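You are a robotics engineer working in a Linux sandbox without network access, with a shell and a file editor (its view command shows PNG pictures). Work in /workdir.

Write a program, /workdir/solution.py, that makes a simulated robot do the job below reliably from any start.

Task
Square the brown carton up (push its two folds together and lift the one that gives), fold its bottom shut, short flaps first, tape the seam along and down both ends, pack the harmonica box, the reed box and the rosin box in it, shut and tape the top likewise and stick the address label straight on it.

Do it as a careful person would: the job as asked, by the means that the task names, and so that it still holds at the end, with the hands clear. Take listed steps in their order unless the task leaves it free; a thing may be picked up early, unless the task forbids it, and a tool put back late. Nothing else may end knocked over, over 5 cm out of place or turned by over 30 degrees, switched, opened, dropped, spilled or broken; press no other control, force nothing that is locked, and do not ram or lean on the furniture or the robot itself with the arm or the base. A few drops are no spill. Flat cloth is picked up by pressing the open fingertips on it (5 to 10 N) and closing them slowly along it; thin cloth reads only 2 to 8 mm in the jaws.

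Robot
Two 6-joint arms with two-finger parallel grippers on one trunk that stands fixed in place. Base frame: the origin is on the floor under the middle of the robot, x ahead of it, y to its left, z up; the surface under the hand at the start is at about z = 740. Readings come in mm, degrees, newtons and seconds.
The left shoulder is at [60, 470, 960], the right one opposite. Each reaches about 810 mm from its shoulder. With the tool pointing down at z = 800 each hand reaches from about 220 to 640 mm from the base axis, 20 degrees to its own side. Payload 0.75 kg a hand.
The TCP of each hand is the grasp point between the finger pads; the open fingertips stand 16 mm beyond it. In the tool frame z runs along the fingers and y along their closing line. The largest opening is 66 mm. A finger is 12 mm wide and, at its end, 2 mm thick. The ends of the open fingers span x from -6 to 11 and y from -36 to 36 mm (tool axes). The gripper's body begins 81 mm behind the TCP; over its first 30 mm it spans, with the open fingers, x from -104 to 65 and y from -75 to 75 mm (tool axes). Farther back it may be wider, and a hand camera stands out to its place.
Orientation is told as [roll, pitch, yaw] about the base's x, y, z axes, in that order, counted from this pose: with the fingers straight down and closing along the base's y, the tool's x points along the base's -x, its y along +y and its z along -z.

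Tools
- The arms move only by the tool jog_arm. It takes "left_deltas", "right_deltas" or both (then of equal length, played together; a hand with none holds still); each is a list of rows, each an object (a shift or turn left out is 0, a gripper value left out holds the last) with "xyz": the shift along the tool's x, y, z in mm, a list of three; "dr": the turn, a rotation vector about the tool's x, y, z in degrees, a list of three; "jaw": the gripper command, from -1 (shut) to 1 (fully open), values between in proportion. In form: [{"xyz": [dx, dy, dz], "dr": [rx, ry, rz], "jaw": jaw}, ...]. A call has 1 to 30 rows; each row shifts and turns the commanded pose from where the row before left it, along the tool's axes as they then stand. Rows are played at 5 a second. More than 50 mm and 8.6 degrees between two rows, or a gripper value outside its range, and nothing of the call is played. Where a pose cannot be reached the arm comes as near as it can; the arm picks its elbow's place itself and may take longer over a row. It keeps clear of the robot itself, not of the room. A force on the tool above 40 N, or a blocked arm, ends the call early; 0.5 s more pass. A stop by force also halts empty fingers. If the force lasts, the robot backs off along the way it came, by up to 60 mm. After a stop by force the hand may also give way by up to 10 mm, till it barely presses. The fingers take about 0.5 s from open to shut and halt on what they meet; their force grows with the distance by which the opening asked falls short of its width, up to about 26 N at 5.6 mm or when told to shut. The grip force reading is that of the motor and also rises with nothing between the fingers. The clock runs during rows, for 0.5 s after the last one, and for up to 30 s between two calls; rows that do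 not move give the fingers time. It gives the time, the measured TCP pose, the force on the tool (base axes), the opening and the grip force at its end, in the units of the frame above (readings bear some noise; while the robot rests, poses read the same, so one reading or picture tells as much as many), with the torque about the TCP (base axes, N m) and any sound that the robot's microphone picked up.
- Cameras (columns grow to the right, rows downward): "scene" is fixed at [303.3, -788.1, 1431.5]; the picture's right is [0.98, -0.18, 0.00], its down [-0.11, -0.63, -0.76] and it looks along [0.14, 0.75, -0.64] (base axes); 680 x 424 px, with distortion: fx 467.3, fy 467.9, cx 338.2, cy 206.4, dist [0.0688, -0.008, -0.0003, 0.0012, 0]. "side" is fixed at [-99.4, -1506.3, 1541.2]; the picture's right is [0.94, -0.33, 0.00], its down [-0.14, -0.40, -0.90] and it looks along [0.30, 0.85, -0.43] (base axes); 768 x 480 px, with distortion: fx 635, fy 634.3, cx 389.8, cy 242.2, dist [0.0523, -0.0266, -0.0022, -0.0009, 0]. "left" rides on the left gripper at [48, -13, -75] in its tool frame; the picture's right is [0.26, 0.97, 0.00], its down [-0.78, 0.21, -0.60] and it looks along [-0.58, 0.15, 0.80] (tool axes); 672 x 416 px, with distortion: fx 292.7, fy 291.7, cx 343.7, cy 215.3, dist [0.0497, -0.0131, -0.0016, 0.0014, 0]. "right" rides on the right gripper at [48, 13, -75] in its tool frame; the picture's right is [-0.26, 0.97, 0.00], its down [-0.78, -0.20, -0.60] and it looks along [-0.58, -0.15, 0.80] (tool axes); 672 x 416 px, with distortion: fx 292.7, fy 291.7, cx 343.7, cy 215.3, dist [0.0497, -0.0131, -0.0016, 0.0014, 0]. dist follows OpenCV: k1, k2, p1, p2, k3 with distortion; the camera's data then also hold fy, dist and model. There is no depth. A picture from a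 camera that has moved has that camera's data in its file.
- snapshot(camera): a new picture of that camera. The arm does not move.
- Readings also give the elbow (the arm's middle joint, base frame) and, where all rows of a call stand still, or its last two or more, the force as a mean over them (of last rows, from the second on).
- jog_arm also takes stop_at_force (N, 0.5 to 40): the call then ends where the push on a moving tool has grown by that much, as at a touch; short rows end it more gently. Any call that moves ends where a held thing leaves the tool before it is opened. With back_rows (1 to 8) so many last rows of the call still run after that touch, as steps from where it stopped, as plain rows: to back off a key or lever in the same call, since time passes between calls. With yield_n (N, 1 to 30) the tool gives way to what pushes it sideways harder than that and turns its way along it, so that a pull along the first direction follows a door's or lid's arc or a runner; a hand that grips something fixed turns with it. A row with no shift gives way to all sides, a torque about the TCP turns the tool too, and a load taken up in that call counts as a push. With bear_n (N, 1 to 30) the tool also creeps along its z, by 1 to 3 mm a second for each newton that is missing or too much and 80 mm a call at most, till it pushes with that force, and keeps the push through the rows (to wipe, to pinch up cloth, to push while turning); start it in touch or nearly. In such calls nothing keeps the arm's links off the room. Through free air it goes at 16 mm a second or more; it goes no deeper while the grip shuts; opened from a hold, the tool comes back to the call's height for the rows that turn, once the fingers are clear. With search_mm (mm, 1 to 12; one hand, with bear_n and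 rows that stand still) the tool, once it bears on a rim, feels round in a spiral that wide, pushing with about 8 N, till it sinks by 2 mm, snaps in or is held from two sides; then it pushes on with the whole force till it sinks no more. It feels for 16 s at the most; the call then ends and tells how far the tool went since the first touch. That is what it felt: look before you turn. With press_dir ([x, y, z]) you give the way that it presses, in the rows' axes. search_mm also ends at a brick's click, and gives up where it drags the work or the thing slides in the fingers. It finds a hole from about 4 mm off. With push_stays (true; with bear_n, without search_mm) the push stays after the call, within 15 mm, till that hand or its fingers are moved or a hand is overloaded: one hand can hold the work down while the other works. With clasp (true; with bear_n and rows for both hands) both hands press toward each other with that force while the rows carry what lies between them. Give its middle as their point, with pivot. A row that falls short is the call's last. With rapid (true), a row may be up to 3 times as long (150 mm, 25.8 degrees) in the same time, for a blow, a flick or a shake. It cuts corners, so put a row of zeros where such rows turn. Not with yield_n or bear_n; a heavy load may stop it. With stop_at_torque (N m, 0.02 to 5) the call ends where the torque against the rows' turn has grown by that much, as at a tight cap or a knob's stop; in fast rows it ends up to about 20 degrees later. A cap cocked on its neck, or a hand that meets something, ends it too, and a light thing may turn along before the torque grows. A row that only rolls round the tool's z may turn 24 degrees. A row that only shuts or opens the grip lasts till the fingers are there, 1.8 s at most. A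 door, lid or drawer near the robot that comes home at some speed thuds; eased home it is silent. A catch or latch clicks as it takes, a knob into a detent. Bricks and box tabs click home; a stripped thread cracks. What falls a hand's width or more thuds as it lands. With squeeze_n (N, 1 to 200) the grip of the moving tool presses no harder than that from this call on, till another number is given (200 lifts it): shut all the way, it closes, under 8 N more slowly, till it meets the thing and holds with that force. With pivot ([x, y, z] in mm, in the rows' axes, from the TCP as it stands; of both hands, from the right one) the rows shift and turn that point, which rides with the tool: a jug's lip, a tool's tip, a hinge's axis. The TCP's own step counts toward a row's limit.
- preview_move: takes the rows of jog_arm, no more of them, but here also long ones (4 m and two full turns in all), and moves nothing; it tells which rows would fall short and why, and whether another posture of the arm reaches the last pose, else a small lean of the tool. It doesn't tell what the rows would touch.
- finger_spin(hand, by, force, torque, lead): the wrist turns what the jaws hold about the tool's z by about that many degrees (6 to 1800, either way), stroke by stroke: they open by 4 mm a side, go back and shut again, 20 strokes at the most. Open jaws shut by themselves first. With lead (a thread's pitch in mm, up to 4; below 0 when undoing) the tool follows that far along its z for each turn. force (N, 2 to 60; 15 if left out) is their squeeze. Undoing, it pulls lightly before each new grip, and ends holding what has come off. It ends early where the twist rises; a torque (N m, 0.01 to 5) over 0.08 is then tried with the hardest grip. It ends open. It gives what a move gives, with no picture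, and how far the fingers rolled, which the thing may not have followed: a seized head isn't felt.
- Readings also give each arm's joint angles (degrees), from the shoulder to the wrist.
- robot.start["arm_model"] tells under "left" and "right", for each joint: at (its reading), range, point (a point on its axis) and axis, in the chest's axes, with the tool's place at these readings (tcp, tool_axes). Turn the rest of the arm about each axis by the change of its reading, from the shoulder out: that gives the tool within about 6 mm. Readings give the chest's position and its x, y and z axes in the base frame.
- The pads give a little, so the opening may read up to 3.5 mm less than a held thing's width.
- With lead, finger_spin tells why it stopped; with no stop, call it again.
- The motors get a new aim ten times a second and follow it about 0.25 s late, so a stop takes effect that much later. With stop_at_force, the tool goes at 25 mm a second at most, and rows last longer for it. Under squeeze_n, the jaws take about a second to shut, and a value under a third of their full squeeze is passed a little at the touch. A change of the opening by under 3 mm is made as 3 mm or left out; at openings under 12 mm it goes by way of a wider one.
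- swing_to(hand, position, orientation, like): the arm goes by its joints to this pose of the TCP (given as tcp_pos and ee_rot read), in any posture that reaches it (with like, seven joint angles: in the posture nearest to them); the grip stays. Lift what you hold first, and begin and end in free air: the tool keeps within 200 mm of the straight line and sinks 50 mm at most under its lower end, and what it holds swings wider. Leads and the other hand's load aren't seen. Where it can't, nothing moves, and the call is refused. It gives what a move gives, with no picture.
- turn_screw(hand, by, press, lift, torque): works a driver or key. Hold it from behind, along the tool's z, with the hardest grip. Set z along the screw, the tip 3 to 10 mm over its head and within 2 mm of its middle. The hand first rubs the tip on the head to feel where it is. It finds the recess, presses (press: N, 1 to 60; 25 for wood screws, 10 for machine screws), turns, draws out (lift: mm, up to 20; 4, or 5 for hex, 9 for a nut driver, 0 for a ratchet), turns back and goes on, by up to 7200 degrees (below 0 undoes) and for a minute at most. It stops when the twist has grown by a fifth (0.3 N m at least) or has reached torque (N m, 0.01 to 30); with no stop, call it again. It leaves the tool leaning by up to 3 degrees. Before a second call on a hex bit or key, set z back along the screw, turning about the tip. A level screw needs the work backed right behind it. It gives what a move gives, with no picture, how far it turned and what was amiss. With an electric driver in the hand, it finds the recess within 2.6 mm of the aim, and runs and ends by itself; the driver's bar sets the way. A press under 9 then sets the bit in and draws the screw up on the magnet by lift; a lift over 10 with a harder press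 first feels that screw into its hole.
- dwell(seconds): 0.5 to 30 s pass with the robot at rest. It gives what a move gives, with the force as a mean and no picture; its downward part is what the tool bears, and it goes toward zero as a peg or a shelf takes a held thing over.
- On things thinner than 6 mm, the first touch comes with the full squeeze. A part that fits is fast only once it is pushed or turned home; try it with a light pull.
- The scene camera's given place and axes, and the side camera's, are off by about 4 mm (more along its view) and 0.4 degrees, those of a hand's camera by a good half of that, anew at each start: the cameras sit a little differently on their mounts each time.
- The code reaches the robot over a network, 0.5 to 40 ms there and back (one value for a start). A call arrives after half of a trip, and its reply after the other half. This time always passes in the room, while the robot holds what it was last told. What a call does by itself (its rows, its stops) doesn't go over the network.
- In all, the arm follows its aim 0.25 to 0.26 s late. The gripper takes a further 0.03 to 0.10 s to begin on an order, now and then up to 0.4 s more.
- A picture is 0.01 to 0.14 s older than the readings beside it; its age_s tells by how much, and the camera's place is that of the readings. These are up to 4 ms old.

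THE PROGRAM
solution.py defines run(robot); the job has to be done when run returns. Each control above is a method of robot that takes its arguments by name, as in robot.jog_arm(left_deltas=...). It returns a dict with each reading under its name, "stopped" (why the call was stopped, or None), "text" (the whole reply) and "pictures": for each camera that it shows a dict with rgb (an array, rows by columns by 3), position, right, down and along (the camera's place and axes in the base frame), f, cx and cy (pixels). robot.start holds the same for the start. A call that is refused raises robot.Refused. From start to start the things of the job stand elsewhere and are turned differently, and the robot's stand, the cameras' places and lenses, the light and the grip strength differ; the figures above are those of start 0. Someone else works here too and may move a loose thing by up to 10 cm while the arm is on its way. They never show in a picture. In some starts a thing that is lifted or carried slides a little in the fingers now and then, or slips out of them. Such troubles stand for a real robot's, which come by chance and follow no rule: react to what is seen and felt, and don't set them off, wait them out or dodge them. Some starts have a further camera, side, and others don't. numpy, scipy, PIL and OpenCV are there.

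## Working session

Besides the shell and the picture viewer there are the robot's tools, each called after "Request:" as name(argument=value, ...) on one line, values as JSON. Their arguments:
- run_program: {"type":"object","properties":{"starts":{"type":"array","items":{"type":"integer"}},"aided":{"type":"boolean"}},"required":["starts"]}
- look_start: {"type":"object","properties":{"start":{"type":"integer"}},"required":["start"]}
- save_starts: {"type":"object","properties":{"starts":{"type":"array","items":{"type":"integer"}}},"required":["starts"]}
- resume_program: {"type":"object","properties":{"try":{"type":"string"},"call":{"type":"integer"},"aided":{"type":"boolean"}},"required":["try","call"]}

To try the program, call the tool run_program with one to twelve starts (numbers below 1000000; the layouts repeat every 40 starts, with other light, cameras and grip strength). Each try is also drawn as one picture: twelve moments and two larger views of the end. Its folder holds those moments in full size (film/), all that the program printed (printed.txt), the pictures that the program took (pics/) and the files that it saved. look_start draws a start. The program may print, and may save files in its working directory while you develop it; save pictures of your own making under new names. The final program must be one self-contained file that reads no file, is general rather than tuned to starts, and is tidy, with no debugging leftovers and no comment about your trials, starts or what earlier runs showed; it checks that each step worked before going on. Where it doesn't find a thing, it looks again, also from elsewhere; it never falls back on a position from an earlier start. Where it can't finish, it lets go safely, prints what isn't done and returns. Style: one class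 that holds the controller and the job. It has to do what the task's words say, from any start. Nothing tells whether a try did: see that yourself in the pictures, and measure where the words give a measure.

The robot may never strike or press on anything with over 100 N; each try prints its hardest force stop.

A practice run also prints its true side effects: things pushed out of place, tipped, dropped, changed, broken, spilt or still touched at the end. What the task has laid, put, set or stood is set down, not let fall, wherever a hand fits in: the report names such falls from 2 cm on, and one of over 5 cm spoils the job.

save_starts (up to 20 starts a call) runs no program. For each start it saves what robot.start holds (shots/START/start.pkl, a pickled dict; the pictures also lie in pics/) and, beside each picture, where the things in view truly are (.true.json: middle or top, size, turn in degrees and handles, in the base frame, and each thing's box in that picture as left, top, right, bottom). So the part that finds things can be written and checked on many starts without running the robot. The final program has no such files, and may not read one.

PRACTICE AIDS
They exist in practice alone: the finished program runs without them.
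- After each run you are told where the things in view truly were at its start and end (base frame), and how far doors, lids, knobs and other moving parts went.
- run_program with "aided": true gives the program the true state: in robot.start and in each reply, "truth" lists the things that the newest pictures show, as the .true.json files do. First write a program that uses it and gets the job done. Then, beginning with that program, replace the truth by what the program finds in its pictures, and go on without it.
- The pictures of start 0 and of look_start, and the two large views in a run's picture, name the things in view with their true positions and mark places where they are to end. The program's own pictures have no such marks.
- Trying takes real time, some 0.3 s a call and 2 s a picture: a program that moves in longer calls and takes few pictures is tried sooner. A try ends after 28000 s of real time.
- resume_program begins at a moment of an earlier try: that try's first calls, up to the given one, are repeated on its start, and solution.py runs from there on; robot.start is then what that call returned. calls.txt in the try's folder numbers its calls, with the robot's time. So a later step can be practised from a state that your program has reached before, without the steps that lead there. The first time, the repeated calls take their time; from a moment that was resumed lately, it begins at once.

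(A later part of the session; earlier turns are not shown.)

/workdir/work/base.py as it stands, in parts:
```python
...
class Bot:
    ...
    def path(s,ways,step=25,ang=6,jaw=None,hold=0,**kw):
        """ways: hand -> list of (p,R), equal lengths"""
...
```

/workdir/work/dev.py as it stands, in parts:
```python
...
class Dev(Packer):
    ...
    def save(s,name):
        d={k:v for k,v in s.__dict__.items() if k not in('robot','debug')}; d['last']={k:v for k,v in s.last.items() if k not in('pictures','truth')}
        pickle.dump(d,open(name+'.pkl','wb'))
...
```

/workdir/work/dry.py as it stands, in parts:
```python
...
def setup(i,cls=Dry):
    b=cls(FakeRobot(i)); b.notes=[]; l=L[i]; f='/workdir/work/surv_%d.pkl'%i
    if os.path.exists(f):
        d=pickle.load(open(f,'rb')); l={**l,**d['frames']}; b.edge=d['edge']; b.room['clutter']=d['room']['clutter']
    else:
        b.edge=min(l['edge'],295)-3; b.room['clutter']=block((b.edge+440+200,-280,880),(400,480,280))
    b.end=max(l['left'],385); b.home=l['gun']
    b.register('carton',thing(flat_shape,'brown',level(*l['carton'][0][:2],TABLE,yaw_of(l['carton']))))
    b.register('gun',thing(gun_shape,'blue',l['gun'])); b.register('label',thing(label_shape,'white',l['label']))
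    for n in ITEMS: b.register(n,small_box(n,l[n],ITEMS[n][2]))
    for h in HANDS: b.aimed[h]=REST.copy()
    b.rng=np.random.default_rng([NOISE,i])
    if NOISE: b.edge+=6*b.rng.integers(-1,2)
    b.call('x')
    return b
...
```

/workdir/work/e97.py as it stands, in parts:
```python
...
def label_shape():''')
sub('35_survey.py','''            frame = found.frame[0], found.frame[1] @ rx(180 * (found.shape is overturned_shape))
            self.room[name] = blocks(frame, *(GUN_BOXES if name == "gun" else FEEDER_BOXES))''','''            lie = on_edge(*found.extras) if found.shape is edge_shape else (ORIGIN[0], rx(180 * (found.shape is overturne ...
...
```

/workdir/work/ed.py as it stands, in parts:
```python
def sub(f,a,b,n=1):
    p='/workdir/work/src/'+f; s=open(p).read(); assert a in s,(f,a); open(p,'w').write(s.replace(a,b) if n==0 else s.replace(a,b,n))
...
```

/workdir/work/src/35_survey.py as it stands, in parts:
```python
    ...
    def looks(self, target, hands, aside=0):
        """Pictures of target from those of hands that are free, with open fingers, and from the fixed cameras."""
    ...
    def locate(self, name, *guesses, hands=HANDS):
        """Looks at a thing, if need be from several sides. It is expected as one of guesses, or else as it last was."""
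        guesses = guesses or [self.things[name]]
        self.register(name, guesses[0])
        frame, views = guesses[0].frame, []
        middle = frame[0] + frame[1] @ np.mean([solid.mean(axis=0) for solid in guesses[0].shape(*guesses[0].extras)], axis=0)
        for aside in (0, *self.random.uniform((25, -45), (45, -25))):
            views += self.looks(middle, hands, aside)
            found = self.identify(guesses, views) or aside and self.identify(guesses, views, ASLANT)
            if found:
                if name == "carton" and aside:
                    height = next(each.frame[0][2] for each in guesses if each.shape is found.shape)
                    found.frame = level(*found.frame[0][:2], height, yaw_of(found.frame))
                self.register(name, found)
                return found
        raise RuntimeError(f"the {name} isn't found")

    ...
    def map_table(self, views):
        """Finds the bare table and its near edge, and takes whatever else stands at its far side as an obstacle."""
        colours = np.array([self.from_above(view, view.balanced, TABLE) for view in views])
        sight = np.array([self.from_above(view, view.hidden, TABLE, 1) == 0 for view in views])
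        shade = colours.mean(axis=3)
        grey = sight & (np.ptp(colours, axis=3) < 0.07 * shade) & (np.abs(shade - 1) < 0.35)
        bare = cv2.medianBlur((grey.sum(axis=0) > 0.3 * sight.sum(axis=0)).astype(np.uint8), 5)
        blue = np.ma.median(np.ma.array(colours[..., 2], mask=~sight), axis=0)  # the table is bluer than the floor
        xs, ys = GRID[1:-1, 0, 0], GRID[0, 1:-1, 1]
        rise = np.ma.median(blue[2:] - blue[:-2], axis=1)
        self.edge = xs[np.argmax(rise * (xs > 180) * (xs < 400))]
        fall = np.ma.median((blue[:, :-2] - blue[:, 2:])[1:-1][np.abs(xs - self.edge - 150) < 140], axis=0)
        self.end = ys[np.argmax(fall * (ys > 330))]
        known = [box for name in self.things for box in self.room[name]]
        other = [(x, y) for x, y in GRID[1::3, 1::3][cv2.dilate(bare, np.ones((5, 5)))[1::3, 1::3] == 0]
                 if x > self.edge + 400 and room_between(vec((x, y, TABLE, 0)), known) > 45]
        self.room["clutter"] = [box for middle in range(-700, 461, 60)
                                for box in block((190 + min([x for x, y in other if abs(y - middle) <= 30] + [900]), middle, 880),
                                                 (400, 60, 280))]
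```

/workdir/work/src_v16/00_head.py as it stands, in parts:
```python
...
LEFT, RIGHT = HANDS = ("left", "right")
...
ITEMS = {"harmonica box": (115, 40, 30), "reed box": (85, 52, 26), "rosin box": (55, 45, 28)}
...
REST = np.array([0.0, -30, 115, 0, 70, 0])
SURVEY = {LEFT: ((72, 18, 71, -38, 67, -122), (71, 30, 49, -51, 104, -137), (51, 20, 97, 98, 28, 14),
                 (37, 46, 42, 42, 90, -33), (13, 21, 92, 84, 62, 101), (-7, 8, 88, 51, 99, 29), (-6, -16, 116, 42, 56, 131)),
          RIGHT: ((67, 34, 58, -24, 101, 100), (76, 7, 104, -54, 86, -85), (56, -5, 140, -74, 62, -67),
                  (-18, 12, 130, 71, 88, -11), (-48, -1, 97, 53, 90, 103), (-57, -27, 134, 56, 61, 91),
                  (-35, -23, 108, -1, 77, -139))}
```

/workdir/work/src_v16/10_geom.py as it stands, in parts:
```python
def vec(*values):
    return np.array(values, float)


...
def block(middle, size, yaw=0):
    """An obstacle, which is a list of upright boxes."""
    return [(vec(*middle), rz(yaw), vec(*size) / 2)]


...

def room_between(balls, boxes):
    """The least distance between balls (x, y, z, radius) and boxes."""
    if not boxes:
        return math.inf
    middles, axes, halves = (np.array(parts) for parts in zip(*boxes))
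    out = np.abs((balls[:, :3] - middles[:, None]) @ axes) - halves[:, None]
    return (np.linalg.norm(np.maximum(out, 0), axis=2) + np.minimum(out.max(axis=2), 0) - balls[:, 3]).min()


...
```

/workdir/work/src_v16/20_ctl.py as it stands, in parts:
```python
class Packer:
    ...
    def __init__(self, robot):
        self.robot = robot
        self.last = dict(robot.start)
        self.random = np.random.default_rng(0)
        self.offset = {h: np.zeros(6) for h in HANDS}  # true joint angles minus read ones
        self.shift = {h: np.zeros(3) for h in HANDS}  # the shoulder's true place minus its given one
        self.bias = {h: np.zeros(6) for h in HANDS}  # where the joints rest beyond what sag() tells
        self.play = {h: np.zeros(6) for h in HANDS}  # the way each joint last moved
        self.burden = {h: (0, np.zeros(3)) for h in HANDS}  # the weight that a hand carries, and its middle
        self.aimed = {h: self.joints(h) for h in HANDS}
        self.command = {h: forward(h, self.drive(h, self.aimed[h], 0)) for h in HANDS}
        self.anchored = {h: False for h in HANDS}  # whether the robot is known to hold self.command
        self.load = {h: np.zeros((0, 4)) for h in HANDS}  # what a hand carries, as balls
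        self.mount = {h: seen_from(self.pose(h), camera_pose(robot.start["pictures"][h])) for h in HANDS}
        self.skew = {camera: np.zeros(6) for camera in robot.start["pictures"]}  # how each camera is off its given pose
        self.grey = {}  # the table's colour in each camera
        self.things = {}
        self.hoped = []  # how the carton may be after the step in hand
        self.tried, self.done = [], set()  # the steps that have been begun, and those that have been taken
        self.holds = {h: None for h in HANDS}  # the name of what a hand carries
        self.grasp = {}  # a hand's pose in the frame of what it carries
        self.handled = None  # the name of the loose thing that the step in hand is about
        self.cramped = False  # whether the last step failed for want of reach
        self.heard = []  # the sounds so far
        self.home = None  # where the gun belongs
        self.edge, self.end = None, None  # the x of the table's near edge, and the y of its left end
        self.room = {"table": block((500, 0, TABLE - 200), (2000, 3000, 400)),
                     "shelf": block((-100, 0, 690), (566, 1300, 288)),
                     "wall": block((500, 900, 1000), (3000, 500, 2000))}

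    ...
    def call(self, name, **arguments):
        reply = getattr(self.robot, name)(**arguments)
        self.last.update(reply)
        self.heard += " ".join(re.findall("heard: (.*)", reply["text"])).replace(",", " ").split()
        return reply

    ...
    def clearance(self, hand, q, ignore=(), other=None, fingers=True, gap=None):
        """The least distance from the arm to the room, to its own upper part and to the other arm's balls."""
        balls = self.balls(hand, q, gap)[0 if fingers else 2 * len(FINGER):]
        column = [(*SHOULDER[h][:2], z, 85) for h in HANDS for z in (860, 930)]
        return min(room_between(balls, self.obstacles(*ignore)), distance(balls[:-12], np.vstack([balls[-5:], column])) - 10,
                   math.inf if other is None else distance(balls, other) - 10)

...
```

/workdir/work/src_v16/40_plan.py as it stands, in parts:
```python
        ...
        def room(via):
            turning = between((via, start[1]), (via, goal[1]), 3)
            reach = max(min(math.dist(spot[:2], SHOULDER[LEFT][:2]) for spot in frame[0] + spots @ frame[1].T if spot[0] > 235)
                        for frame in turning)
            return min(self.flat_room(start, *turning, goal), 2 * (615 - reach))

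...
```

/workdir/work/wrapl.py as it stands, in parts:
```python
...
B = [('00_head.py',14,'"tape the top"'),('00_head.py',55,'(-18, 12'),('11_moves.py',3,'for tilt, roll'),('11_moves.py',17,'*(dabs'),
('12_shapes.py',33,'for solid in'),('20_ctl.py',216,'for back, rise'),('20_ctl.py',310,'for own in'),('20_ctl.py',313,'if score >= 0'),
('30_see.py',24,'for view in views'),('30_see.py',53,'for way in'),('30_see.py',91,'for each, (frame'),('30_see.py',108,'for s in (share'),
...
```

```bash
cd /workdir/work; python3 - <<'EOF'
from ed import *
sub('20_ctl.py','"wall": block((500, 900, 1000), (3000, 500, 2000))}','"wall": wall_beyond(395)}')
sub('35_survey.py','''        known = [box for name in self.things''','''        self.room["wall"] = wall_beyond(min(self.end, 450))
        known = [box for name in self.things''')
sub('10_geom.py','''def room_between(balls, boxes):''','''def wall_beyond(end):
    """The room's side wall, which stands a little beyond the table's left end."""
    return block((500, end + 450, 1000), (3000, 500, 2000))


def room_between(balls, boxes):''')
sub('35_survey.py','''        for aside in (0, *self.random.uniform((25, -45), (45, -25))):''','''        first = self.random.uniform(-45, 45) if self.tried[-2:] == ["recover"] * 2 else 0
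        for aside in (first, *self.random.uniform((25, -45), (45, -25))):''')
EOF
sed -i "s/    b.end=max(l\['left'\],385); b.home=l\['gun'\]/    b.end=max(l['left'],385); b.home=l['gun']; b.room['wall']=wall_beyond(min(b.end,450))/" dry.py
cat > t301.py <<'EOF'
from dry import *
b=setup(21); b.tried=['x']; b.room['wall']=wall_beyond(394)
for n in ITEMS: b.room.pop(n)
print('survey',[round(b.clearance(LEFT,vec(*q)+j*vec(1,-1,-1,1,1,1),[n for n in b.room if n!='wall'])) for q in SURVEY[LEFT]+(REST,) for j in (0,5)])
for aside in (0,35,-35):
  print('aside',aside)
  for x in (170,220,260,300,400):
    row=''
    for y in range(-700,401,100):
        h=RIGHT if y<-150 else LEFT; b.aimed={k:REST.copy() for k in HANDS}; b.call('x')
        try: b.looks(vec(x,y,760),(h,),aside); row+=' %4d'%b.aimed[h][1]
        except RuntimeError as e: row+='   no'
    print(x,row)
EOF
timeout 570 python3 t301.py
```

```text
survey [79, 79, 79, 79, 79, 79, 79, 79, 79, 79, 30, 66, 51, 75, 48, 68]
aside 0
170   -32  -31  -16  -19  -34  -40  -10  -16  -29  -40   no  -35
220   -34  -26  -30  -28  -15  -49   -8  -14  -27  -38  -30  -22
260   -50  -30  -26  -27  -42  -45   -6   -9  -24  -36  -33  -27
300   -45  -34  -31  -31  -40  -46   -4   -7  -21  -46  -51   no
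400   -32  -44  -44  -43  -42  -33    2    2  -11  -33  -42  -48
aside 35
170   -28  -33  -10  -11  -18  -13   -9  -16  -12  -14  -16  -13
220   -25  -18  -15  -16  -30  -33   -7  -14   -9  -13  -16  -15
260   -35  -29  -18  -18  -33  -42   -5  -11  -18  -19  -16  -16
300   -42  -26  -29  -28  -13  -38   -2  -19  -14  -15  -14  -16
400   -29  -37  -41  -40  -34  -18    6   -9  -13  -15  -12  -17
aside -35
170   -29  -15  -12  -13  -32  -24   -5  -11  -23  -24  -18   no
220   -25  -16  -15  -15  -16  -21   -3   -8  -27  -33  -53   no
260   -34  -16  -16  -16  -27  -42   -1   -6  -20  -42  -51   no
300   -42  -26  -16  -16  -24  -37    0   -3  -17  -37  -48   no
400   -29  -37  -41  -40  -34  -37    7    5   -7  -18  -34  -40
```

```bash
cd /workdir/work; (./dryall > dry_out.txt 2>&1; echo finished >> dry_out.txt) & sleep 575
```

```text
(no output)
```

```bash
cd /workdir/work; for i in $(seq 56); do grep -q finished dry_out.txt && break; sleep 10; done; grep -v WHY dry_out.txt | cut -c1-260
```

```text
2(2) 4(2) 6(2) 8(2) 10(2) 12(2) 14(2) 16(2) 18(2) 20(2) 22(2) 24(2) 26(2) 28(2) 30(2) 32(2) 34(2) 36(2) 38(2) 1(2) 3(2) 5(2) 7(2) 9(2) 11(2) 13(2) 15(2) 17(2) 19(2) 21(2) 23(2) 25(2) 27(2) 29(2) 31(2) 33(2) 35(2) 37(2) 39(2) 
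0 FAIL at slide the flat carton clear: there is no room or reach for the next move t=102 calls 61 cpu 10 min score 20
    0 slide the flat carton clear -> there is no room or reach for the next mov
finished
```

```bash
cd /workdir; python3 work/strip.py /workdir/solution.py; cp -r work/src work/src_v17; cp solution.py work/solution_v17.py; cat > work/ends.py <<'EOF'
import sys,glob,os
from PIL import Image, ImageDraw
D=sorted(glob.glob(f'/workdir/runs/{sys.argv[1]}_*')); M=Image.new('RGB',(1600,250*-(-len(D)//4)))
for i,d in enumerate(D):
    im=Image.open(sorted(glob.glob(d+'/film/*.png'))[-1]).convert('RGB'); w,h=im.size
    im=im.crop((int(w*.15),int(h*.05),int(w*.85),int(h*.75))).resize((400,250),Image.LANCZOS); ImageDraw.Draw(im).text((4,4),os.path.basename(d),fill=(255,255,0)); M.paste(im,(i%4*400,i//4*250))
M.save('/workdir/work/c1.png')
EOF
python3 work/ends.py 104
```

```text
2378 lines, over 130: 0 max 130
```

View /workdir/work/c1.png

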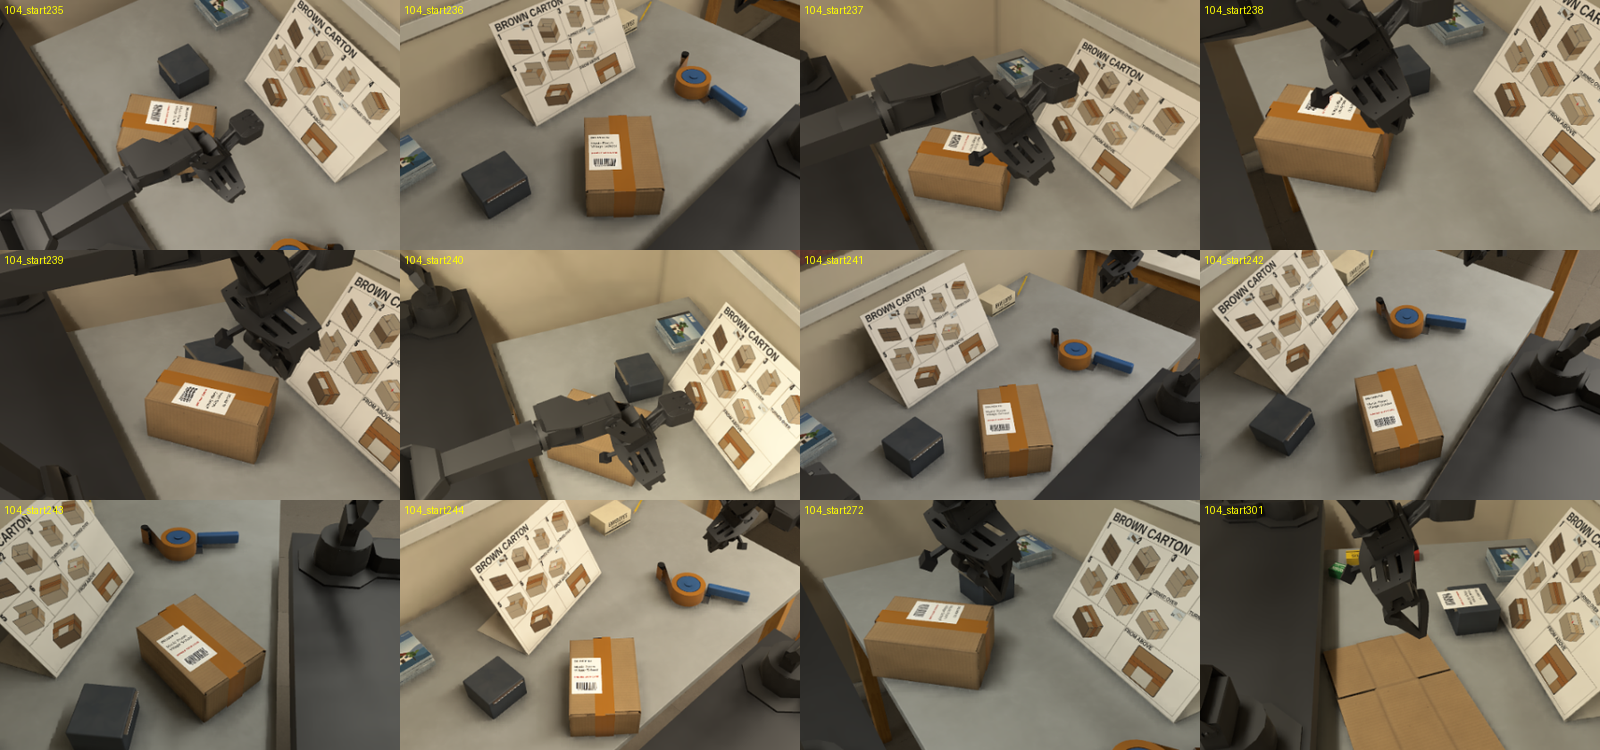

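Request:
run_program(starts=[301,245,246,247,248,249,250,251,252,253,254,255])

```text
start 301: the program ran to its end; ended at 1737 s after 850 calls; force stops 0; side effects: none; picture: runs/106_start301/film.png
truly, at the start (base frame, mm): brown carton middle [336.0, -215.0, 742.0], turned -77.0 degrees; harmonica box middle [221.0, 56.0, 755.0], turned -92.0 degrees; brown carton inside top [293.0, -225.0, 828.0], turned -77.0 degrees; reed box middle [308.0, 21.0, 753.0], turned -102.0 degrees; rosin box middle [284.0, 197.0, 754.0], turned 144.0 degrees; address label middle [541.0, -42.0, 815.0], turned -87.0 degrees; brown carton back wall middle [375.0, -381.0, 752.0], turned to 178.0 degrees (shut 90.0, open 0.0); brown carton back top flap middle [466.0, -359.0, 752.0], turned to 0.0 degrees (shut 90.0, open 0.0); brown carton right wall middle [383.0, -415.0, 745.0], turned to 2.0 degrees (shut 90.0, open 0.0); brown carton back bottom flap middle [284.0, -402.0, 752.0], turned to 0.0 degrees (shut 90.0, open 0.0); label feeder middle [567.0, -40.0, 777.0], turned -87.0 degrees; brown carton right top flap middle [471.0, -394.0, 745.0], turned to -0.0 degrees (shut 90.0, open 0.0); brown carton right bottom flap middle [296.0, -435.0, 745.0], turned to -0.0 degrees (shut 90.0, open 0.0); brown carton left top flap middle [416.0, -160.0, 749.0], turned to 0.0 degrees (shut 90.0, open 0.0); brown carton left wall middle [328.0, -181.0, 749.0], turned to 2.0 degrees (shut 90.0, open 0.0); brown carton front top flap middle [428.0, -194.0, 742.0], turned to 0.0 degrees (shut 90.0, open 0.0)
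truly, at the end (base frame, mm): brown carton middle [409.0, -163.0, 792.0], turned -45.0 degrees; address label middle [374.0, -194.0, 845.0], turned -134.0 degrees; brown carton right top flap middle [404.0, -283.0, 839.0], turned to 90.0 degrees (shut 90.0, open 0.0); brown carton back top flap middle [321.0, -259.0, 843.0], turned to 90.2 degrees (shut 90.0, open 0.0); brown carton right wall middle [436.0, -312.0, 792.0], turned to 87.8 degrees (shut 90.0, open 0.0); brown carton back wall middle [291.0, -290.0, 792.0], turned to 92.2 degrees (shut 90.0, open 0.0); blue tape gun middle [430.0, -599.0, 769.0], turned 8.0 degrees; brown carton front top flap middle [378.0, -193.0, 843.0], turned to 90.3 degrees (shut 90.0, open 0.0); brown carton left top flap middle [295.0, -170.0, 839.0], turned to 90.0 degrees (shut 90.0, open 0.0)
truly, parts that move: brown carton back wall turns from 90 (shut) to 0 (open) degrees: 178 at the start, 45 to 178 on the way, 92.2 at the end; brown carton back top flap turns from 90 (shut) to 0 (open) degrees: 0 at the start, -0.4 to 90.3 on the way, 90.2 at the end; brown carton right wall turns from 90 (shut) to 0 (open) degrees: 2 at the start, 2 to 135 on the way, 87.8 at the end; brown carton back bottom flap turns from 90 (shut) to 0 (open) degrees: 0 at the start, -1.3 to 90.3 on the way, 90 at the end; brown carton right top flap turns from 90 (shut) to 0 (open) degrees: -0 at the start, -0 to 147.9 on the way, 90 at the end; brown carton right bottom flap turns from 90 (shut) to 0 (open) degrees: -0 at the start, -0 to 147 on the way, 89.7 at the end; brown carton left top flap turns from 90 (shut) to 0 (open) degrees: 0 at the start, 0 to 149 on the way, 90 at the end; brown carton left wall turns from 90 (shut) to 0 (open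) degrees: 2 at the start, 2 to 135 on the way, 87.8 at the end
Couldn't pack the reed box: the reed box has moved.

start 245: the program ran to its end; ended at 1678 s after 804 calls; force stops 0; side effects: none; picture: runs/106_start245/film.png
truly, at the start (base frame, mm): brown carton middle [420.0, -201.0, 742.0], turned -107.0 degrees; harmonica box middle [273.0, 60.0, 755.0], turned -112.0 degrees; brown carton inside top [378.0, -188.0, 828.0], turned -107.0 degrees; reed box middle [393.0, 18.0, 753.0], turned -51.0 degrees; rosin box middle [438.0, 209.0, 754.0], turned -176.0 degrees; address label middle [500.0, 21.0, 815.0], turned -90.0 degrees; brown carton left wall middle [431.0, -168.0, 749.0], turned to 2.0 degrees (shut 90.0, open 0.0); brown carton back wall middle [369.0, -364.0, 752.0], turned to 178.0 degrees (shut 90.0, open 0.0); brown carton front bottom flap middle [331.0, -173.0, 742.0], turned to 0.0 degrees (shut 90.0, open 0.0); brown carton left bottom flap middle [345.0, -141.0, 749.0], turned to 0.0 degrees (shut 90.0, open 0.0); brown carton back bottom flap middle [280.0, -335.0, 752.0], turned to 0.0 degrees (shut 90.0, open 0.0); brown carton front top flap middle [510.0, -230.0, 742.0], turned to 0.0 degrees (shut 90.0, open 0.0); brown carton left top flap middle [517.0, -195.0, 749.0], turned to 0.0 degrees (shut 90.0, open 0.0); brown carton back top flap middle [459.0, -392.0, 752.0], turned to 0.0 degrees (shut 90.0, open 0.0); brown carton right wall middle [359.0, -397.0, 745.0], turned to 2.0 degrees (shut 90.0, open 0.0); brown carton right bottom flap middle [273.0, -370.0, 745.0], turned to -0.0 degrees (shut 90.0, open 0.0)
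truly, at the end (base frame, mm): brown carton middle [428.0, -94.0, 792.0], turned -41.0 degrees; address label middle [388.0, -129.0, 845.0], turned -130.0 degrees; brown carton right top flap middle [430.0, -211.0, 839.0], turned to 90.0 degrees (shut 90.0, open 0.0); brown carton back top flap middle [342.0, -192.0, 843.0], turned to 90.2 degrees (shut 90.0, open 0.0); brown carton back wall middle [314.0, -225.0, 792.0], turned to 90.0 degrees (shut 90.0, open 0.0); brown carton right wall middle [463.0, -239.0, 792.0], turned to 90.0 degrees (shut 90.0, open 0.0); blue tape gun middle [427.0, -688.0, 769.0], turned 15.0 degrees; brown carton front top flap middle [400.0, -127.0, 843.0], turned to 90.3 degrees (shut 90.0, open 0.0)
truly, parts that move: brown carton left wall turns from 90 (shut) to 0 (open) degrees: 2 at the start, 2 to 135 on the way, 90 at the end; brown carton back wall turns from 90 (shut) to 0 (open) degrees: 178 at the start, 45 to 178 on the way, 90 at the end; brown carton front bottom flap turns from 90 (shut) to 0 (open) degrees: 0 at the start, 0 to 90.3 on the way, 90 at the end; brown carton left bottom flap turns from 90 (shut) to 0 (open) degrees: 0 at the start, 0 to 146.2 on the way, 89.7 at the end; brown carton back bottom flap turns from 90 (shut) to 0 (open) degrees: 0 at the start, -1.7 to 90.3 on the way, 90 at the end; brown carton front top flap turns from 90 (shut) to 0 (open) degrees: 0 at the start, -2 to 90.3 on the way, 90.3 at the end; brown carton left top flap turns from 90 (shut) to 0 (open) degrees: 0 at the start, 0 to 146.7 on the way, 90 at the end; brown carton back top flap turns from 90 (shut) to 0 (open) degrees: 0 at the start, -0.1 to 90.3 on the way, 90.2 at the end

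start 246: the program ran to its end; ended at 1693 s after 821 calls; force stops 0; side effects: none; picture: runs/106_start246/film.png
truly, at the start (base frame, mm): brown carton middle [393.0, -133.0, 742.0], turned -95.0 degrees; harmonica box middle [253.0, 93.0, 755.0], turned -53.0 degrees; brown carton inside top [349.0, -130.0, 828.0], turned -95.0 degrees; reed box middle [359.0, 289.0, 753.0], turned 78.0 degrees; rosin box middle [255.0, 250.0, 754.0], turned -50.0 degrees; address label middle [470.0, 120.0, 815.0], turned -90.0 degrees; brown carton left bottom flap middle [306.0, -91.0, 749.0], turned to 0.0 degrees (shut 90.0, open 0.0); brown carton front bottom flap middle [299.0, -126.0, 742.0], turned to 0.0 degrees (shut 90.0, open 0.0); brown carton left wall middle [396.0, -98.0, 749.0], turned to 2.0 degrees (shut 90.0, open 0.0); brown carton left top flap middle [486.0, -106.0, 749.0], turned to 0.0 degrees (shut 90.0, open 0.0); brown carton front top flap middle [487.0, -141.0, 742.0], turned to 0.0 degrees (shut 90.0, open 0.0); brown carton back bottom flap middle [286.0, -295.0, 752.0], turned to 0.0 degrees (shut 90.0, open 0.0); brown carton back wall middle [379.0, -303.0, 752.0], turned to 178.0 degrees (shut 90.0, open 0.0); brown carton right bottom flap middle [287.0, -330.0, 745.0], turned to -0.0 degrees (shut 90.0, open 0.0); brown carton right wall middle [376.0, -338.0, 745.0], turned to 2.0 degrees (shut 90.0, open 0.0); label feeder middle [496.0, 120.0, 777.0], turned -90.0 degrees
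truly, at the end (base frame, mm): brown carton middle [443.0, -75.0, 792.0], turned -42.0 degrees; address label middle [409.0, -110.0, 845.0], turned -131.0 degrees; blue tape gun middle [359.0, -535.0, 769.0], turned 10.0 degrees; brown carton right top flap middle [444.0, -194.0, 839.0], turned to 90.0 degrees (shut 90.0, open 0.0); brown carton back top flap middle [358.0, -174.0, 843.0], turned to 90.2 degrees (shut 90.0, open 0.0); brown carton back wall middle [329.0, -206.0, 792.0], turned to 91.5 degrees (shut 90.0, open 0.0); brown carton right wall middle [476.0, -223.0, 792.0], turned to 88.5 degrees (shut 90.0, open 0.0)
truly, parts that move: brown carton left bottom flap turns from 90 (shut) to 0 (open) degrees: 0 at the start, 0 to 150.1 on the way, 89.7 at the end; brown carton front bottom flap turns from 90 (shut) to 0 (open) degrees: 0 at the start, -0.9 to 90.3 on the way, 90 at the end; brown carton left wall turns from 90 (shut) to 0 (open) degrees: 2 at the start, 2 to 135 on the way, 88.5 at the end; brown carton left top flap turns from 90 (shut) to 0 (open) degrees: 0 at the start, 0 to 149.2 on the way, 90 at the end; brown carton front top flap turns from 90 (shut) to 0 (open) degrees: 0 at the start, -1.3 to 90.3 on the way, 90.3 at the end; brown carton back bottom flap turns from 90 (shut) to 0 (open) degrees: 0 at the start, -1.6 to 90.3 on the way, 90 at the end; brown carton back wall turns from 90 (shut) to 0 (open) degrees: 178 at the start, 45 to 178 on the way, 91.5 at the end; brown carton right bottom flap turns from 90 (shut) to 0 (open) degrees: -0 at the start, -0 to 147.2 on the way, 89.7 at the end

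start 247: the program ran to its end; ended at 1502 s after 729 calls; force stops 0; side effects: none; picture: runs/106_start247/film.png
truly, at the start (base frame, mm): brown carton middle [390.0, -241.0, 742.0], turned -96.0 degrees; harmonica box middle [378.0, -39.0, 755.0], turned 162.0 degrees; brown carton inside top [345.0, -237.0, 828.0], turned -96.0 degrees; reed box middle [315.0, 169.0, 753.0], turned 151.0 degrees; rosin box middle [450.0, 76.0, 754.0], turned -164.0 degrees; address label middle [586.0, 23.0, 815.0], turned -111.0 degrees; brown carton back top flap middle [465.0, -420.0, 752.0], turned to 0.0 degrees (shut 90.0, open 0.0); brown carton back wall middle [372.0, -410.0, 752.0], turned to 178.0 degrees (shut 90.0, open 0.0); brown carton right top flap middle [457.0, -455.0, 745.0], turned to -0.0 degrees (shut 90.0, open 0.0); brown carton right wall middle [368.0, -445.0, 745.0], turned to 2.0 degrees (shut 90.0, open 0.0); brown carton front top flap middle [483.0, -251.0, 742.0], turned to 0.0 degrees (shut 90.0, open 0.0); brown carton left top flap middle [483.0, -216.0, 749.0], turned to 0.0 degrees (shut 90.0, open 0.0); brown carton left wall middle [394.0, -206.0, 749.0], turned to 2.0 degrees (shut 90.0, open 0.0); brown carton back bottom flap middle [278.0, -400.0, 752.0], turned to 0.0 degrees (shut 90.0, open 0.0); brown carton right bottom flap middle [278.0, -436.0, 745.0], turned to -0.0 degrees (shut 90.0, open 0.0); brown carton front bottom flap middle [296.0, -231.0, 742.0], turned to 0.0 degrees (shut 90.0, open 0.0)
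truly, at the end (base frame, mm): brown carton middle [447.0, -76.0, 792.0], turned -45.0 degrees; address label middle [410.0, -107.0, 845.0], turned -133.0 degrees; brown carton right top flap middle [442.0, -196.0, 839.0], turned to 90.0 degrees (shut 90.0, open 0.0); brown carton back top flap middle [358.0, -172.0, 843.0], turned to 90.2 degrees (shut 90.0, open 0.0); brown carton back wall middle [328.0, -203.0, 792.0], turned to 91.5 degrees (shut 90.0, open 0.0); brown carton right wall middle [474.0, -225.0, 792.0], turned to 88.5 degrees (shut 90.0, open 0.0); blue tape gun middle [570.0, -649.0, 769.0], turned 23.0 degrees
truly, parts that move: brown carton back top flap turns from 90 (shut) to 0 (open) degrees: 0 at the start, -0.5 to 90.3 on the way, 90.2 at the end; brown carton back wall turns from 90 (shut) to 0 (open) degrees: 178 at the start, 45 to 178 on the way, 91.5 at the end; brown carton right top flap turns from 90 (shut) to 0 (open) degrees: -0 at the start, -0 to 150.1 on the way, 90 at the end; brown carton right wall turns from 90 (shut) to 0 (open) degrees: 2 at the start, 2 to 94.2 on the way, 88.5 at the end; brown carton front top flap turns from 90 (shut) to 0 (open) degrees: 0 at the start, -1.4 to 90.3 on the way, 90.3 at the end; brown carton left top flap turns from 90 (shut) to 0 (open) degrees: 0 at the start, 0 to 148.1 on the way, 90 at the end; brown carton left wall turns from 90 (shut) to 0 (open) degrees: 2 at the start, 2 to 135 on the way, 88.5 at the end; brown carton back bottom flap turns from 90 (shut) to 0 (open) degrees: 0 at the start, -2.1 to 90.3 on the way, 90 at the end

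start 248: the program ran to its end; ended at 1521 s after 759 calls; force stops 0; side effects: none; picture: runs/106_start248/film.png
truly, at the start (base frame, mm): brown carton middle [529.0, -181.0, 742.0], turned -104.0 degrees; harmonica box middle [382.0, 89.0, 755.0], turned -93.0 degrees; brown carton inside top [486.0, -170.0, 828.0], turned -104.0 degrees; reed box middle [339.0, -137.0, 753.0], turned 75.0 degrees; rosin box middle [575.0, 171.0, 754.0], turned 115.0 degrees; address label middle [572.0, 48.0, 815.0], turned -106.0 degrees; brown carton back bottom flap middle [398.0, -323.0, 752.0], turned to 0.0 degrees (shut 90.0, open 0.0); brown carton front bottom flap middle [438.0, -158.0, 742.0], turned to 0.0 degrees (shut 90.0, open 0.0); brown carton right bottom flap middle [393.0, -359.0, 745.0], turned to -0.0 degrees (shut 90.0, open 0.0); brown carton left bottom flap middle [450.0, -125.0, 749.0], turned to 0.0 degrees (shut 90.0, open 0.0); brown carton back wall middle [489.0, -346.0, 752.0], turned to 178.0 degrees (shut 90.0, open 0.0); brown carton right wall middle [480.0, -380.0, 745.0], turned to 2.0 degrees (shut 90.0, open 0.0); brown carton left wall middle [537.0, -147.0, 749.0], turned to 2.0 degrees (shut 90.0, open 0.0); label feeder middle [597.0, 41.0, 777.0], turned -106.0 degrees; brown carton back top flap middle [580.0, -368.0, 752.0], turned to 0.0 degrees (shut 90.0, open 0.0); brown carton front top flap middle [620.0, -203.0, 742.0], turned to 0.0 degrees (shut 90.0, open 0.0)
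truly, at the end (base frame, mm): brown carton middle [481.0, -69.0, 792.0], turned -44.0 degrees; address label middle [388.0, -156.0, 845.0], turned -133.0 degrees; brown carton back top flap middle [389.0, -162.0, 843.0], turned to 90.3 degrees (shut 90.0, open 0.0); brown carton right top flap middle [477.0, -185.0, 838.0], turned to 91.6 degrees (shut 90.0, open 0.0); brown carton back wall middle [359.0, -193.0, 792.0], turned to 89.6 degrees (shut 90.0, open 0.0); brown carton right wall middle [508.0, -215.0, 792.0], turned to 90.4 degrees (shut 90.0, open 0.0)
truly, parts that move: brown carton back bottom flap turns from 90 (shut) to 0 (open) degrees: 0 at the start, -1.6 to 90.3 on the way, 90 at the end; brown carton front bottom flap turns from 90 (shut) to 0 (open) degrees: 0 at the start, -1 to 90.3 on the way, 90 at the end; brown carton right bottom flap turns from 90 (shut) to 0 (open) degrees: -0 at the start, -0 to 148.3 on the way, 89.7 at the end; brown carton left bottom flap turns from 90 (shut) to 0 (open) degrees: 0 at the start, 0 to 145.8 on the way, 89.7 at the end; brown carton back wall turns from 90 (shut) to 0 (open) degrees: 178 at the start, 45 to 178 on the way, 89.6 at the end; brown carton right wall turns from 90 (shut) to 0 (open) degrees: 2 at the start, 2 to 94.2 on the way, 90.4 at the end; brown carton left wall turns from 90 (shut) to 0 (open) degrees: 2 at the start, 2 to 135 on the way, 90.4 at the end; brown carton back top flap turns from 90 (shut) to 0 (open) degrees: 0 at the start, -0.6 to 90.3 on the way, 90.3 at the end
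Couldn't pack the rosin box: a move was stopped: stopped in row 6 (left hand): the held thing left the tool; the commanded pose is now the measured one.

start 249: the program ran to its end; ended at 1543 s after 764 calls; force stops 0; side effects: none; picture: runs/106_start249/film.png
truly, at the start (base frame, mm): brown carton middle [343.0, -143.0, 742.0], turned -84.0 degrees; harmonica box middle [342.0, 228.0, 755.0], turned 113.0 degrees; brown carton inside top [298.0, -147.0, 828.0], turned -84.0 degrees; reed box middle [429.0, 55.0, 753.0], turned 45.0 degrees; rosin box middle [440.0, 257.0, 754.0], turned -95.0 degrees; address label middle [576.0, 141.0, 815.0], turned -122.0 degrees; label feeder middle [598.0, 127.0, 777.0], turned -122.0 degrees; brown carton left wall middle [339.0, -108.0, 749.0], turned to 2.0 degrees (shut 90.0, open 0.0); brown carton left bottom flap middle [250.0, -117.0, 749.0], turned to 0.0 degrees (shut 90.0, open 0.0); brown carton front bottom flap middle [249.0, -152.0, 742.0], turned to 0.0 degrees (shut 90.0, open 0.0); brown carton left top flap middle [429.0, -99.0, 749.0], turned to 0.0 degrees (shut 90.0, open 0.0); brown carton front top flap middle [436.0, -134.0, 742.0], turned to 0.0 degrees (shut 90.0, open 0.0); brown carton back wall middle [360.0, -312.0, 752.0], turned to 178.0 degrees (shut 90.0, open 0.0); brown carton back bottom flap middle [266.0, -321.0, 752.0], turned to 0.0 degrees (shut 90.0, open 0.0); brown carton back top flap middle [453.0, -303.0, 752.0], turned to 0.0 degrees (shut 90.0, open 0.0); brown carton right wall middle [363.0, -347.0, 745.0], turned to 2.0 degrees (shut 90.0, open 0.0)
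truly, at the end (base frame, mm): brown carton middle [442.0, -78.0, 792.0], turned -43.0 degrees; address label middle [411.0, -112.0, 845.0], turned -132.0 degrees; blue tape gun middle [459.0, -538.0, 769.0], turned 21.0 degrees; brown carton back top flap middle [357.0, -178.0, 843.0], turned to 90.2 degrees (shut 90.0, open 0.0); brown carton right top flap middle [442.0, -198.0, 839.0], turned to 90.0 degrees (shut 90.0, open 0.0); brown carton back wall middle [328.0, -209.0, 792.0], turned to 92.0 degrees (shut 90.0, open 0.0); brown carton right wall middle [474.0, -227.0, 792.0], turned to 88.0 degrees (shut 90.0, open 0.0); brown carton front top flap middle [412.0, -110.0, 843.0], turned to 90.3 degrees (shut 90.0, open 0.0)
truly, parts that move: brown carton left wall turns from 90 (shut) to 0 (open) degrees: 2 at the start, 2 to 135 on the way, 88 at the end; brown carton left bottom flap turns from 90 (shut) to 0 (open) degrees: 0 at the start, 0 to 146.3 on the way, 89.7 at the end; brown carton front bottom flap turns from 90 (shut) to 0 (open) degrees: 0 at the start, -1 to 90.3 on the way, 90 at the end; brown carton left top flap turns from 90 (shut) to 0 (open) degrees: 0 at the start, 0 to 150 on the way, 90 at the end; brown carton front top flap turns from 90 (shut) to 0 (open) degrees: 0 at the start, -1.5 to 90.3 on the way, 90.3 at the end; brown carton back wall turns from 90 (shut) to 0 (open) degrees: 178 at the start, 45 to 178 on the way, 92 at the end; brown carton back bottom flap turns from 90 (shut) to 0 (open) degrees: 0 at the start, -1.4 to 90.3 on the way, 90 at the end; brown carton back top flap turns from 90 (shut) to 0 (open) degrees: 0 at the start, 0 to 90.3 on the way, 90.2 at the end

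start 250: the program ran to its end; ended at 1743 s after 858 calls; force stops 0; side effects: none; picture: runs/106_start250/film.png
truly, at the start (base frame, mm): brown carton middle [428.0, -179.0, 742.0], turned -91.0 degrees; harmonica box middle [245.0, -42.0, 755.0], turned 81.0 degrees; brown carton inside top [384.0, -178.0, 828.0], turned -91.0 degrees; reed box middle [528.0, 204.0, 753.0], turned -65.0 degrees; rosin box middle [372.0, 95.0, 754.0], turned 122.0 degrees; address label middle [461.0, 35.0, 815.0], turned -90.0 degrees; brown carton back wall middle [424.0, -349.0, 752.0], turned to 178.0 degrees (shut 90.0, open 0.0); brown carton back bottom flap middle [330.0, -346.0, 752.0], turned to 0.0 degrees (shut 90.0, open 0.0); brown carton right bottom flap middle [333.0, -382.0, 745.0], turned to -0.0 degrees (shut 90.0, open 0.0); brown carton right wall middle [423.0, -384.0, 745.0], turned to 2.0 degrees (shut 90.0, open 0.0); brown carton back top flap middle [518.0, -351.0, 752.0], turned to 0.0 degrees (shut 90.0, open 0.0); brown carton front bottom flap middle [335.0, -177.0, 742.0], turned to 0.0 degrees (shut 90.0, open 0.0); label feeder middle [487.0, 35.0, 777.0], turned -90.0 degrees; brown carton left bottom flap middle [339.0, -141.0, 749.0], turned to 0.0 degrees (shut 90.0, open 0.0); brown carton left wall middle [429.0, -144.0, 749.0], turned to 2.0 degrees (shut 90.0, open 0.0); brown carton right top flap middle [513.0, -386.0, 745.0], turned to -0.0 degrees (shut 90.0, open 0.0)
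truly, at the end (base frame, mm): brown carton middle [439.0, -86.0, 792.0], turned -42.0 degrees; address label middle [403.0, -118.0, 845.0], turned -132.0 degrees; blue tape gun middle [396.0, -540.0, 769.0], turned 11.0 degrees; brown carton right top flap middle [439.0, -204.0, 839.0], turned to 90.0 degrees (shut 90.0, open 0.0); brown carton back top flap middle [352.0, -184.0, 843.0], turned to 90.2 degrees (shut 90.0, open 0.0); brown carton back wall middle [323.0, -216.0, 792.0], turned to 90.5 degrees (shut 90.0, open 0.0); brown carton right wall middle [471.0, -233.0, 792.0], turned to 89.5 degrees (shut 90.0, open 0.0); brown carton front top flap middle [409.0, -118.0, 843.0], turned to 90.3 degrees (shut 90.0, open 0.0)
truly, parts that move: brown carton back wall turns from 90 (shut) to 0 (open) degrees: 178 at the start, 45 to 178 on the way, 90.5 at the end; brown carton back bottom flap turns from 90 (shut) to 0 (open) degrees: 0 at the start, -1.4 to 90.3 on the way, 90 at the end; brown carton right bottom flap turns from 90 (shut) to 0 (open) degrees: -0 at the start, -0 to 149.8 on the way, 89.7 at the end; brown carton right wall turns from 90 (shut) to 0 (open) degrees: 2 at the start, 2 to 135 on the way, 89.5 at the end; brown carton back top flap turns from 90 (shut) to 0 (open) degrees: 0 at the start, 0 to 90.3 on the way, 90.2 at the end; brown carton front bottom flap turns from 90 (shut) to 0 (open) degrees: 0 at the start, -0.1 to 90.3 on the way, 90 at the end; brown carton left bottom flap turns from 90 (shut) to 0 (open) degrees: 0 at the start, 0 to 146.1 on the way, 89.7 at the end; brown carton left wall turns from 90 (shut) to 0 (open) degrees: 2 at the start, 2 to 135 on the way, 89.5 at the end

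start 251: the program ran to its end; ended at 1758 s after 856 calls; force stops 0; side effects: none; picture: runs/106_start251/film.png
truly, at the start (base frame, mm): brown carton middle [352.0, -204.0, 742.0], turned -68.0 degrees; harmonica box middle [310.0, 237.0, 755.0], turned 143.0 degrees; brown carton inside top [311.0, -221.0, 828.0], turned -68.0 degrees; reed box middle [352.0, 98.0, 753.0], turned -104.0 degrees; rosin box middle [500.0, 210.0, 754.0], turned 110.0 degrees; address label middle [594.0, -19.0, 815.0], turned -91.0 degrees; brown carton left wall middle [339.0, -172.0, 749.0], turned to 2.0 degrees (shut 90.0, open 0.0); brown carton back wall middle [417.0, -361.0, 752.0], turned to 178.0 degrees (shut 90.0, open 0.0); brown carton front bottom flap middle [265.0, -240.0, 742.0], turned to 0.0 degrees (shut 90.0, open 0.0); brown carton left bottom flap middle [256.0, -206.0, 749.0], turned to 0.0 degrees (shut 90.0, open 0.0); brown carton back bottom flap middle [330.0, -397.0, 752.0], turned to 0.0 degrees (shut 90.0, open 0.0); brown carton front top flap middle [439.0, -168.0, 742.0], turned to 0.0 degrees (shut 90.0, open 0.0); brown carton left top flap middle [422.0, -137.0, 749.0], turned to 0.0 degrees (shut 90.0, open 0.0); brown carton back top flap middle [504.0, -326.0, 752.0], turned to 0.0 degrees (shut 90.0, open 0.0); brown carton right wall middle [430.0, -394.0, 745.0], turned to 2.0 degrees (shut 90.0, open 0.0); brown carton right bottom flap middle [347.0, -428.0, 745.0], turned to -0.0 degrees (shut 90.0, open 0.0)
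truly, at the end (base frame, mm): brown carton middle [418.0, -95.0, 792.0], turned -42.0 degrees; address label middle [384.0, -127.0, 845.0], turned -133.0 degrees; brown carton right top flap middle [418.0, -214.0, 839.0], turned to 90.8 degrees (shut 90.0, open 0.0); brown carton back top flap middle [332.0, -194.0, 843.0], turned to 90.2 degrees (shut 90.0, open 0.0); brown carton right wall middle [451.0, -243.0, 792.0], turned to 89.0 degrees (shut 90.0, open 0.0); brown carton back wall middle [303.0, -225.0, 792.0], turned to 91.0 degrees (shut 90.0, open 0.0); blue tape gun middle [556.0, -599.0, 769.0], turned 11.0 degrees; brown carton front top flap middle [389.0, -127.0, 843.0], turned to 90.3 degrees (shut 90.0, open 0.0); brown carton left top flap middle [303.0, -107.0, 838.0], turned to 91.7 degrees (shut 90.0, open 0.0); brown carton back bottom flap middle [332.0, -194.0, 742.0], turned to 90.0 degrees (shut 90.0, open 0.0)
truly, parts that move: brown carton left wall turns from 90 (shut) to 0 (open) degrees: 2 at the start, 2 to 135 on the way, 89 at the end; brown carton back wall turns from 90 (shut) to 0 (open) degrees: 178 at the start, 45 to 178 on the way, 91 at the end; brown carton front bottom flap turns from 90 (shut) to 0 (open) degrees: 0 at the start, -0.6 to 90.3 on the way, 90 at the end; brown carton left bottom flap turns from 90 (shut) to 0 (open) degrees: 0 at the start, 0 to 145.5 on the way, 89.7 at the end; brown carton back bottom flap turns from 90 (shut) to 0 (open) degrees: 0 at the start, -1.4 to 90.3 on the way, 90 at the end; brown carton front top flap turns from 90 (shut) to 0 (open) degrees: 0 at the start, -1.9 to 90.4 on the way, 90.3 at the end; brown carton left top flap turns from 90 (shut) to 0 (open) degrees: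 0 at the start, 0 to 150.7 on the way, 91.7 at the end; brown carton back top flap turns from 90 (shut) to 0 (open) degrees: 0 at the start, 0 to 90.4 on the way, 90.2 at the end
Couldn't check the top tape: the strip isn't whole.

start 252: the program ran to its end; ended at 1494 s after 740 calls; force stops 0; side effects: none; picture: runs/106_start252/film.png
truly, at the start (base frame, mm): brown carton middle [490.0, -165.0, 742.0], turned -90.0 degrees; harmonica box middle [390.0, 198.0, 755.0], turned 37.0 degrees; brown carton inside top [445.0, -165.0, 828.0], turned -90.0 degrees; reed box middle [483.0, 76.0, 753.0], turned 9.0 degrees; rosin box middle [496.0, 236.0, 754.0], turned 71.0 degrees; address label middle [620.0, 70.0, 815.0], turned -90.0 degrees; brown carton left bottom flap middle [400.0, -130.0, 749.0], turned to 0.0 degrees (shut 90.0, open 0.0); brown carton front bottom flap middle [396.0, -165.0, 742.0], turned to 0.0 degrees (shut 90.0, open 0.0); brown carton left wall middle [490.0, -130.0, 749.0], turned to 2.0 degrees (shut 90.0, open 0.0); brown carton back bottom flap middle [396.0, -335.0, 752.0], turned to 0.0 degrees (shut 90.0, open 0.0); brown carton right bottom flap middle [400.0, -370.0, 745.0], turned to -0.0 degrees (shut 90.0, open 0.0); brown carton back wall middle [490.0, -335.0, 752.0], turned to 178.0 degrees (shut 90.0, open 0.0); brown carton left top flap middle [580.0, -130.0, 749.0], turned to 0.0 degrees (shut 90.0, open 0.0); brown carton front top flap middle [584.0, -165.0, 742.0], turned to 0.0 degrees (shut 90.0, open 0.0); brown carton right wall middle [490.0, -370.0, 745.0], turned to 2.0 degrees (shut 90.0, open 0.0); label feeder middle [646.0, 70.0, 777.0], turned -90.0 degrees
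truly, at the end (base frame, mm): brown carton middle [480.0, -64.0, 792.0], turned -43.0 degrees; address label middle [391.0, -150.0, 845.0], turned -131.0 degrees; blue tape gun middle [514.0, -583.0, 769.0], turned 10.0 degrees; brown carton back top flap middle [393.0, -161.0, 843.0], turned to 90.2 degrees (shut 90.0, open 0.0); brown carton right top flap middle [478.0, -183.0, 839.0], turned to 90.0 degrees (shut 90.0, open 0.0); brown carton back wall middle [363.0, -193.0, 792.0], turned to 91.1 degrees (shut 90.0, open 0.0); brown carton right wall middle [510.0, -212.0, 792.0], turned to 88.9 degrees (shut 90.0, open 0.0)
truly, parts that move: brown carton left bottom flap turns from 90 (shut) to 0 (open) degrees: 0 at the start, 0 to 150.8 on the way, 89.7 at the end; brown carton front bottom flap turns from 90 (shut) to 0 (open) degrees: 0 at the start, -0.5 to 90.3 on the way, 90 at the end; brown carton left wall turns from 90 (shut) to 0 (open) degrees: 2 at the start, 2 to 135 on the way, 88.9 at the end; brown carton back bottom flap turns from 90 (shut) to 0 (open) degrees: 0 at the start, -1.7 to 90.3 on the way, 90 at the end; brown carton right bottom flap turns from 90 (shut) to 0 (open) degrees: -0 at the start, -0 to 151 on the way, 89.7 at the end; brown carton back wall turns from 90 (shut) to 0 (open) degrees: 178 at the start, 45 to 178 on the way, 91.1 at the end; brown carton left top flap turns from 90 (shut) to 0 (open) degrees: 0 at the start, 0 to 150.9 on the way, 90 at the end; brown carton front top flap turns from 90 (shut) to 0 (open) degrees: 0 at the start, -0.8 to 90.3 on the way, 90.2 at the end

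start 253: the program ran to its end; ended at 1646 s after 807 calls; force stops 0; side effects: none; picture: runs/106_start253/film.png
truly, at the start (base frame, mm): brown carton middle [449.0, -222.0, 742.0], turned -77.0 degrees; harmonica box middle [491.0, 194.0, 755.0], turned -170.0 degrees; brown carton inside top [405.0, -233.0, 828.0], turned -77.0 degrees; reed box middle [360.0, 1.0, 753.0], turned -39.0 degrees; rosin box middle [331.0, 104.0, 754.0], turned 59.0 degrees; address label middle [564.0, 47.0, 815.0], turned -75.0 degrees; brown carton left bottom flap middle [353.0, -209.0, 749.0], turned to 0.0 degrees (shut 90.0, open 0.0); brown carton front bottom flap middle [357.0, -244.0, 742.0], turned to 0.0 degrees (shut 90.0, open 0.0); brown carton left wall middle [440.0, -188.0, 749.0], turned to 2.0 degrees (shut 90.0, open 0.0); brown carton back bottom flap middle [397.0, -409.0, 752.0], turned to 0.0 degrees (shut 90.0, open 0.0); brown carton back wall middle [488.0, -387.0, 752.0], turned to 178.0 degrees (shut 90.0, open 0.0); brown carton right bottom flap middle [409.0, -443.0, 745.0], turned to -0.0 degrees (shut 90.0, open 0.0); brown carton left top flap middle [528.0, -167.0, 749.0], turned to 0.0 degrees (shut 90.0, open 0.0); brown carton front top flap middle [540.0, -200.0, 742.0], turned to 0.0 degrees (shut 90.0, open 0.0); label feeder middle [590.0, 54.0, 777.0], turned -75.0 degrees; brown carton right wall middle [497.0, -422.0, 745.0], turned to 2.0 degrees (shut 90.0, open 0.0)
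truly, at the end (base frame, mm): brown carton middle [443.0, -134.0, 792.0], turned -59.0 degrees; address label middle [338.0, -202.0, 845.0], turned 32.0 degrees; brown carton right top flap middle [410.0, -248.0, 839.0], turned to 90.8 degrees (shut 90.0, open 0.0); brown carton right wall middle [433.0, -285.0, 792.0], turned to 89.1 degrees (shut 90.0, open 0.0); brown carton back top flap middle [333.0, -204.0, 843.0], turned to 90.3 degrees (shut 90.0, open 0.0); blue tape gun middle [485.0, -605.0, 769.0], turned 31.0 degrees; brown carton back wall middle [296.0, -227.0, 792.0], turned to 90.9 degrees (shut 90.0, open 0.0); brown carton front top flap middle [406.0, -157.0, 843.0], turned to 90.2 degrees (shut 90.0, open 0.0); brown carton left top flap middle [329.0, -113.0, 839.0], turned to 90.0 degrees (shut 90.0, open 0.0); brown carton back bottom flap middle [333.0, -204.0, 742.0], turned to 90.0 degrees (shut 90.0, open 0.0)
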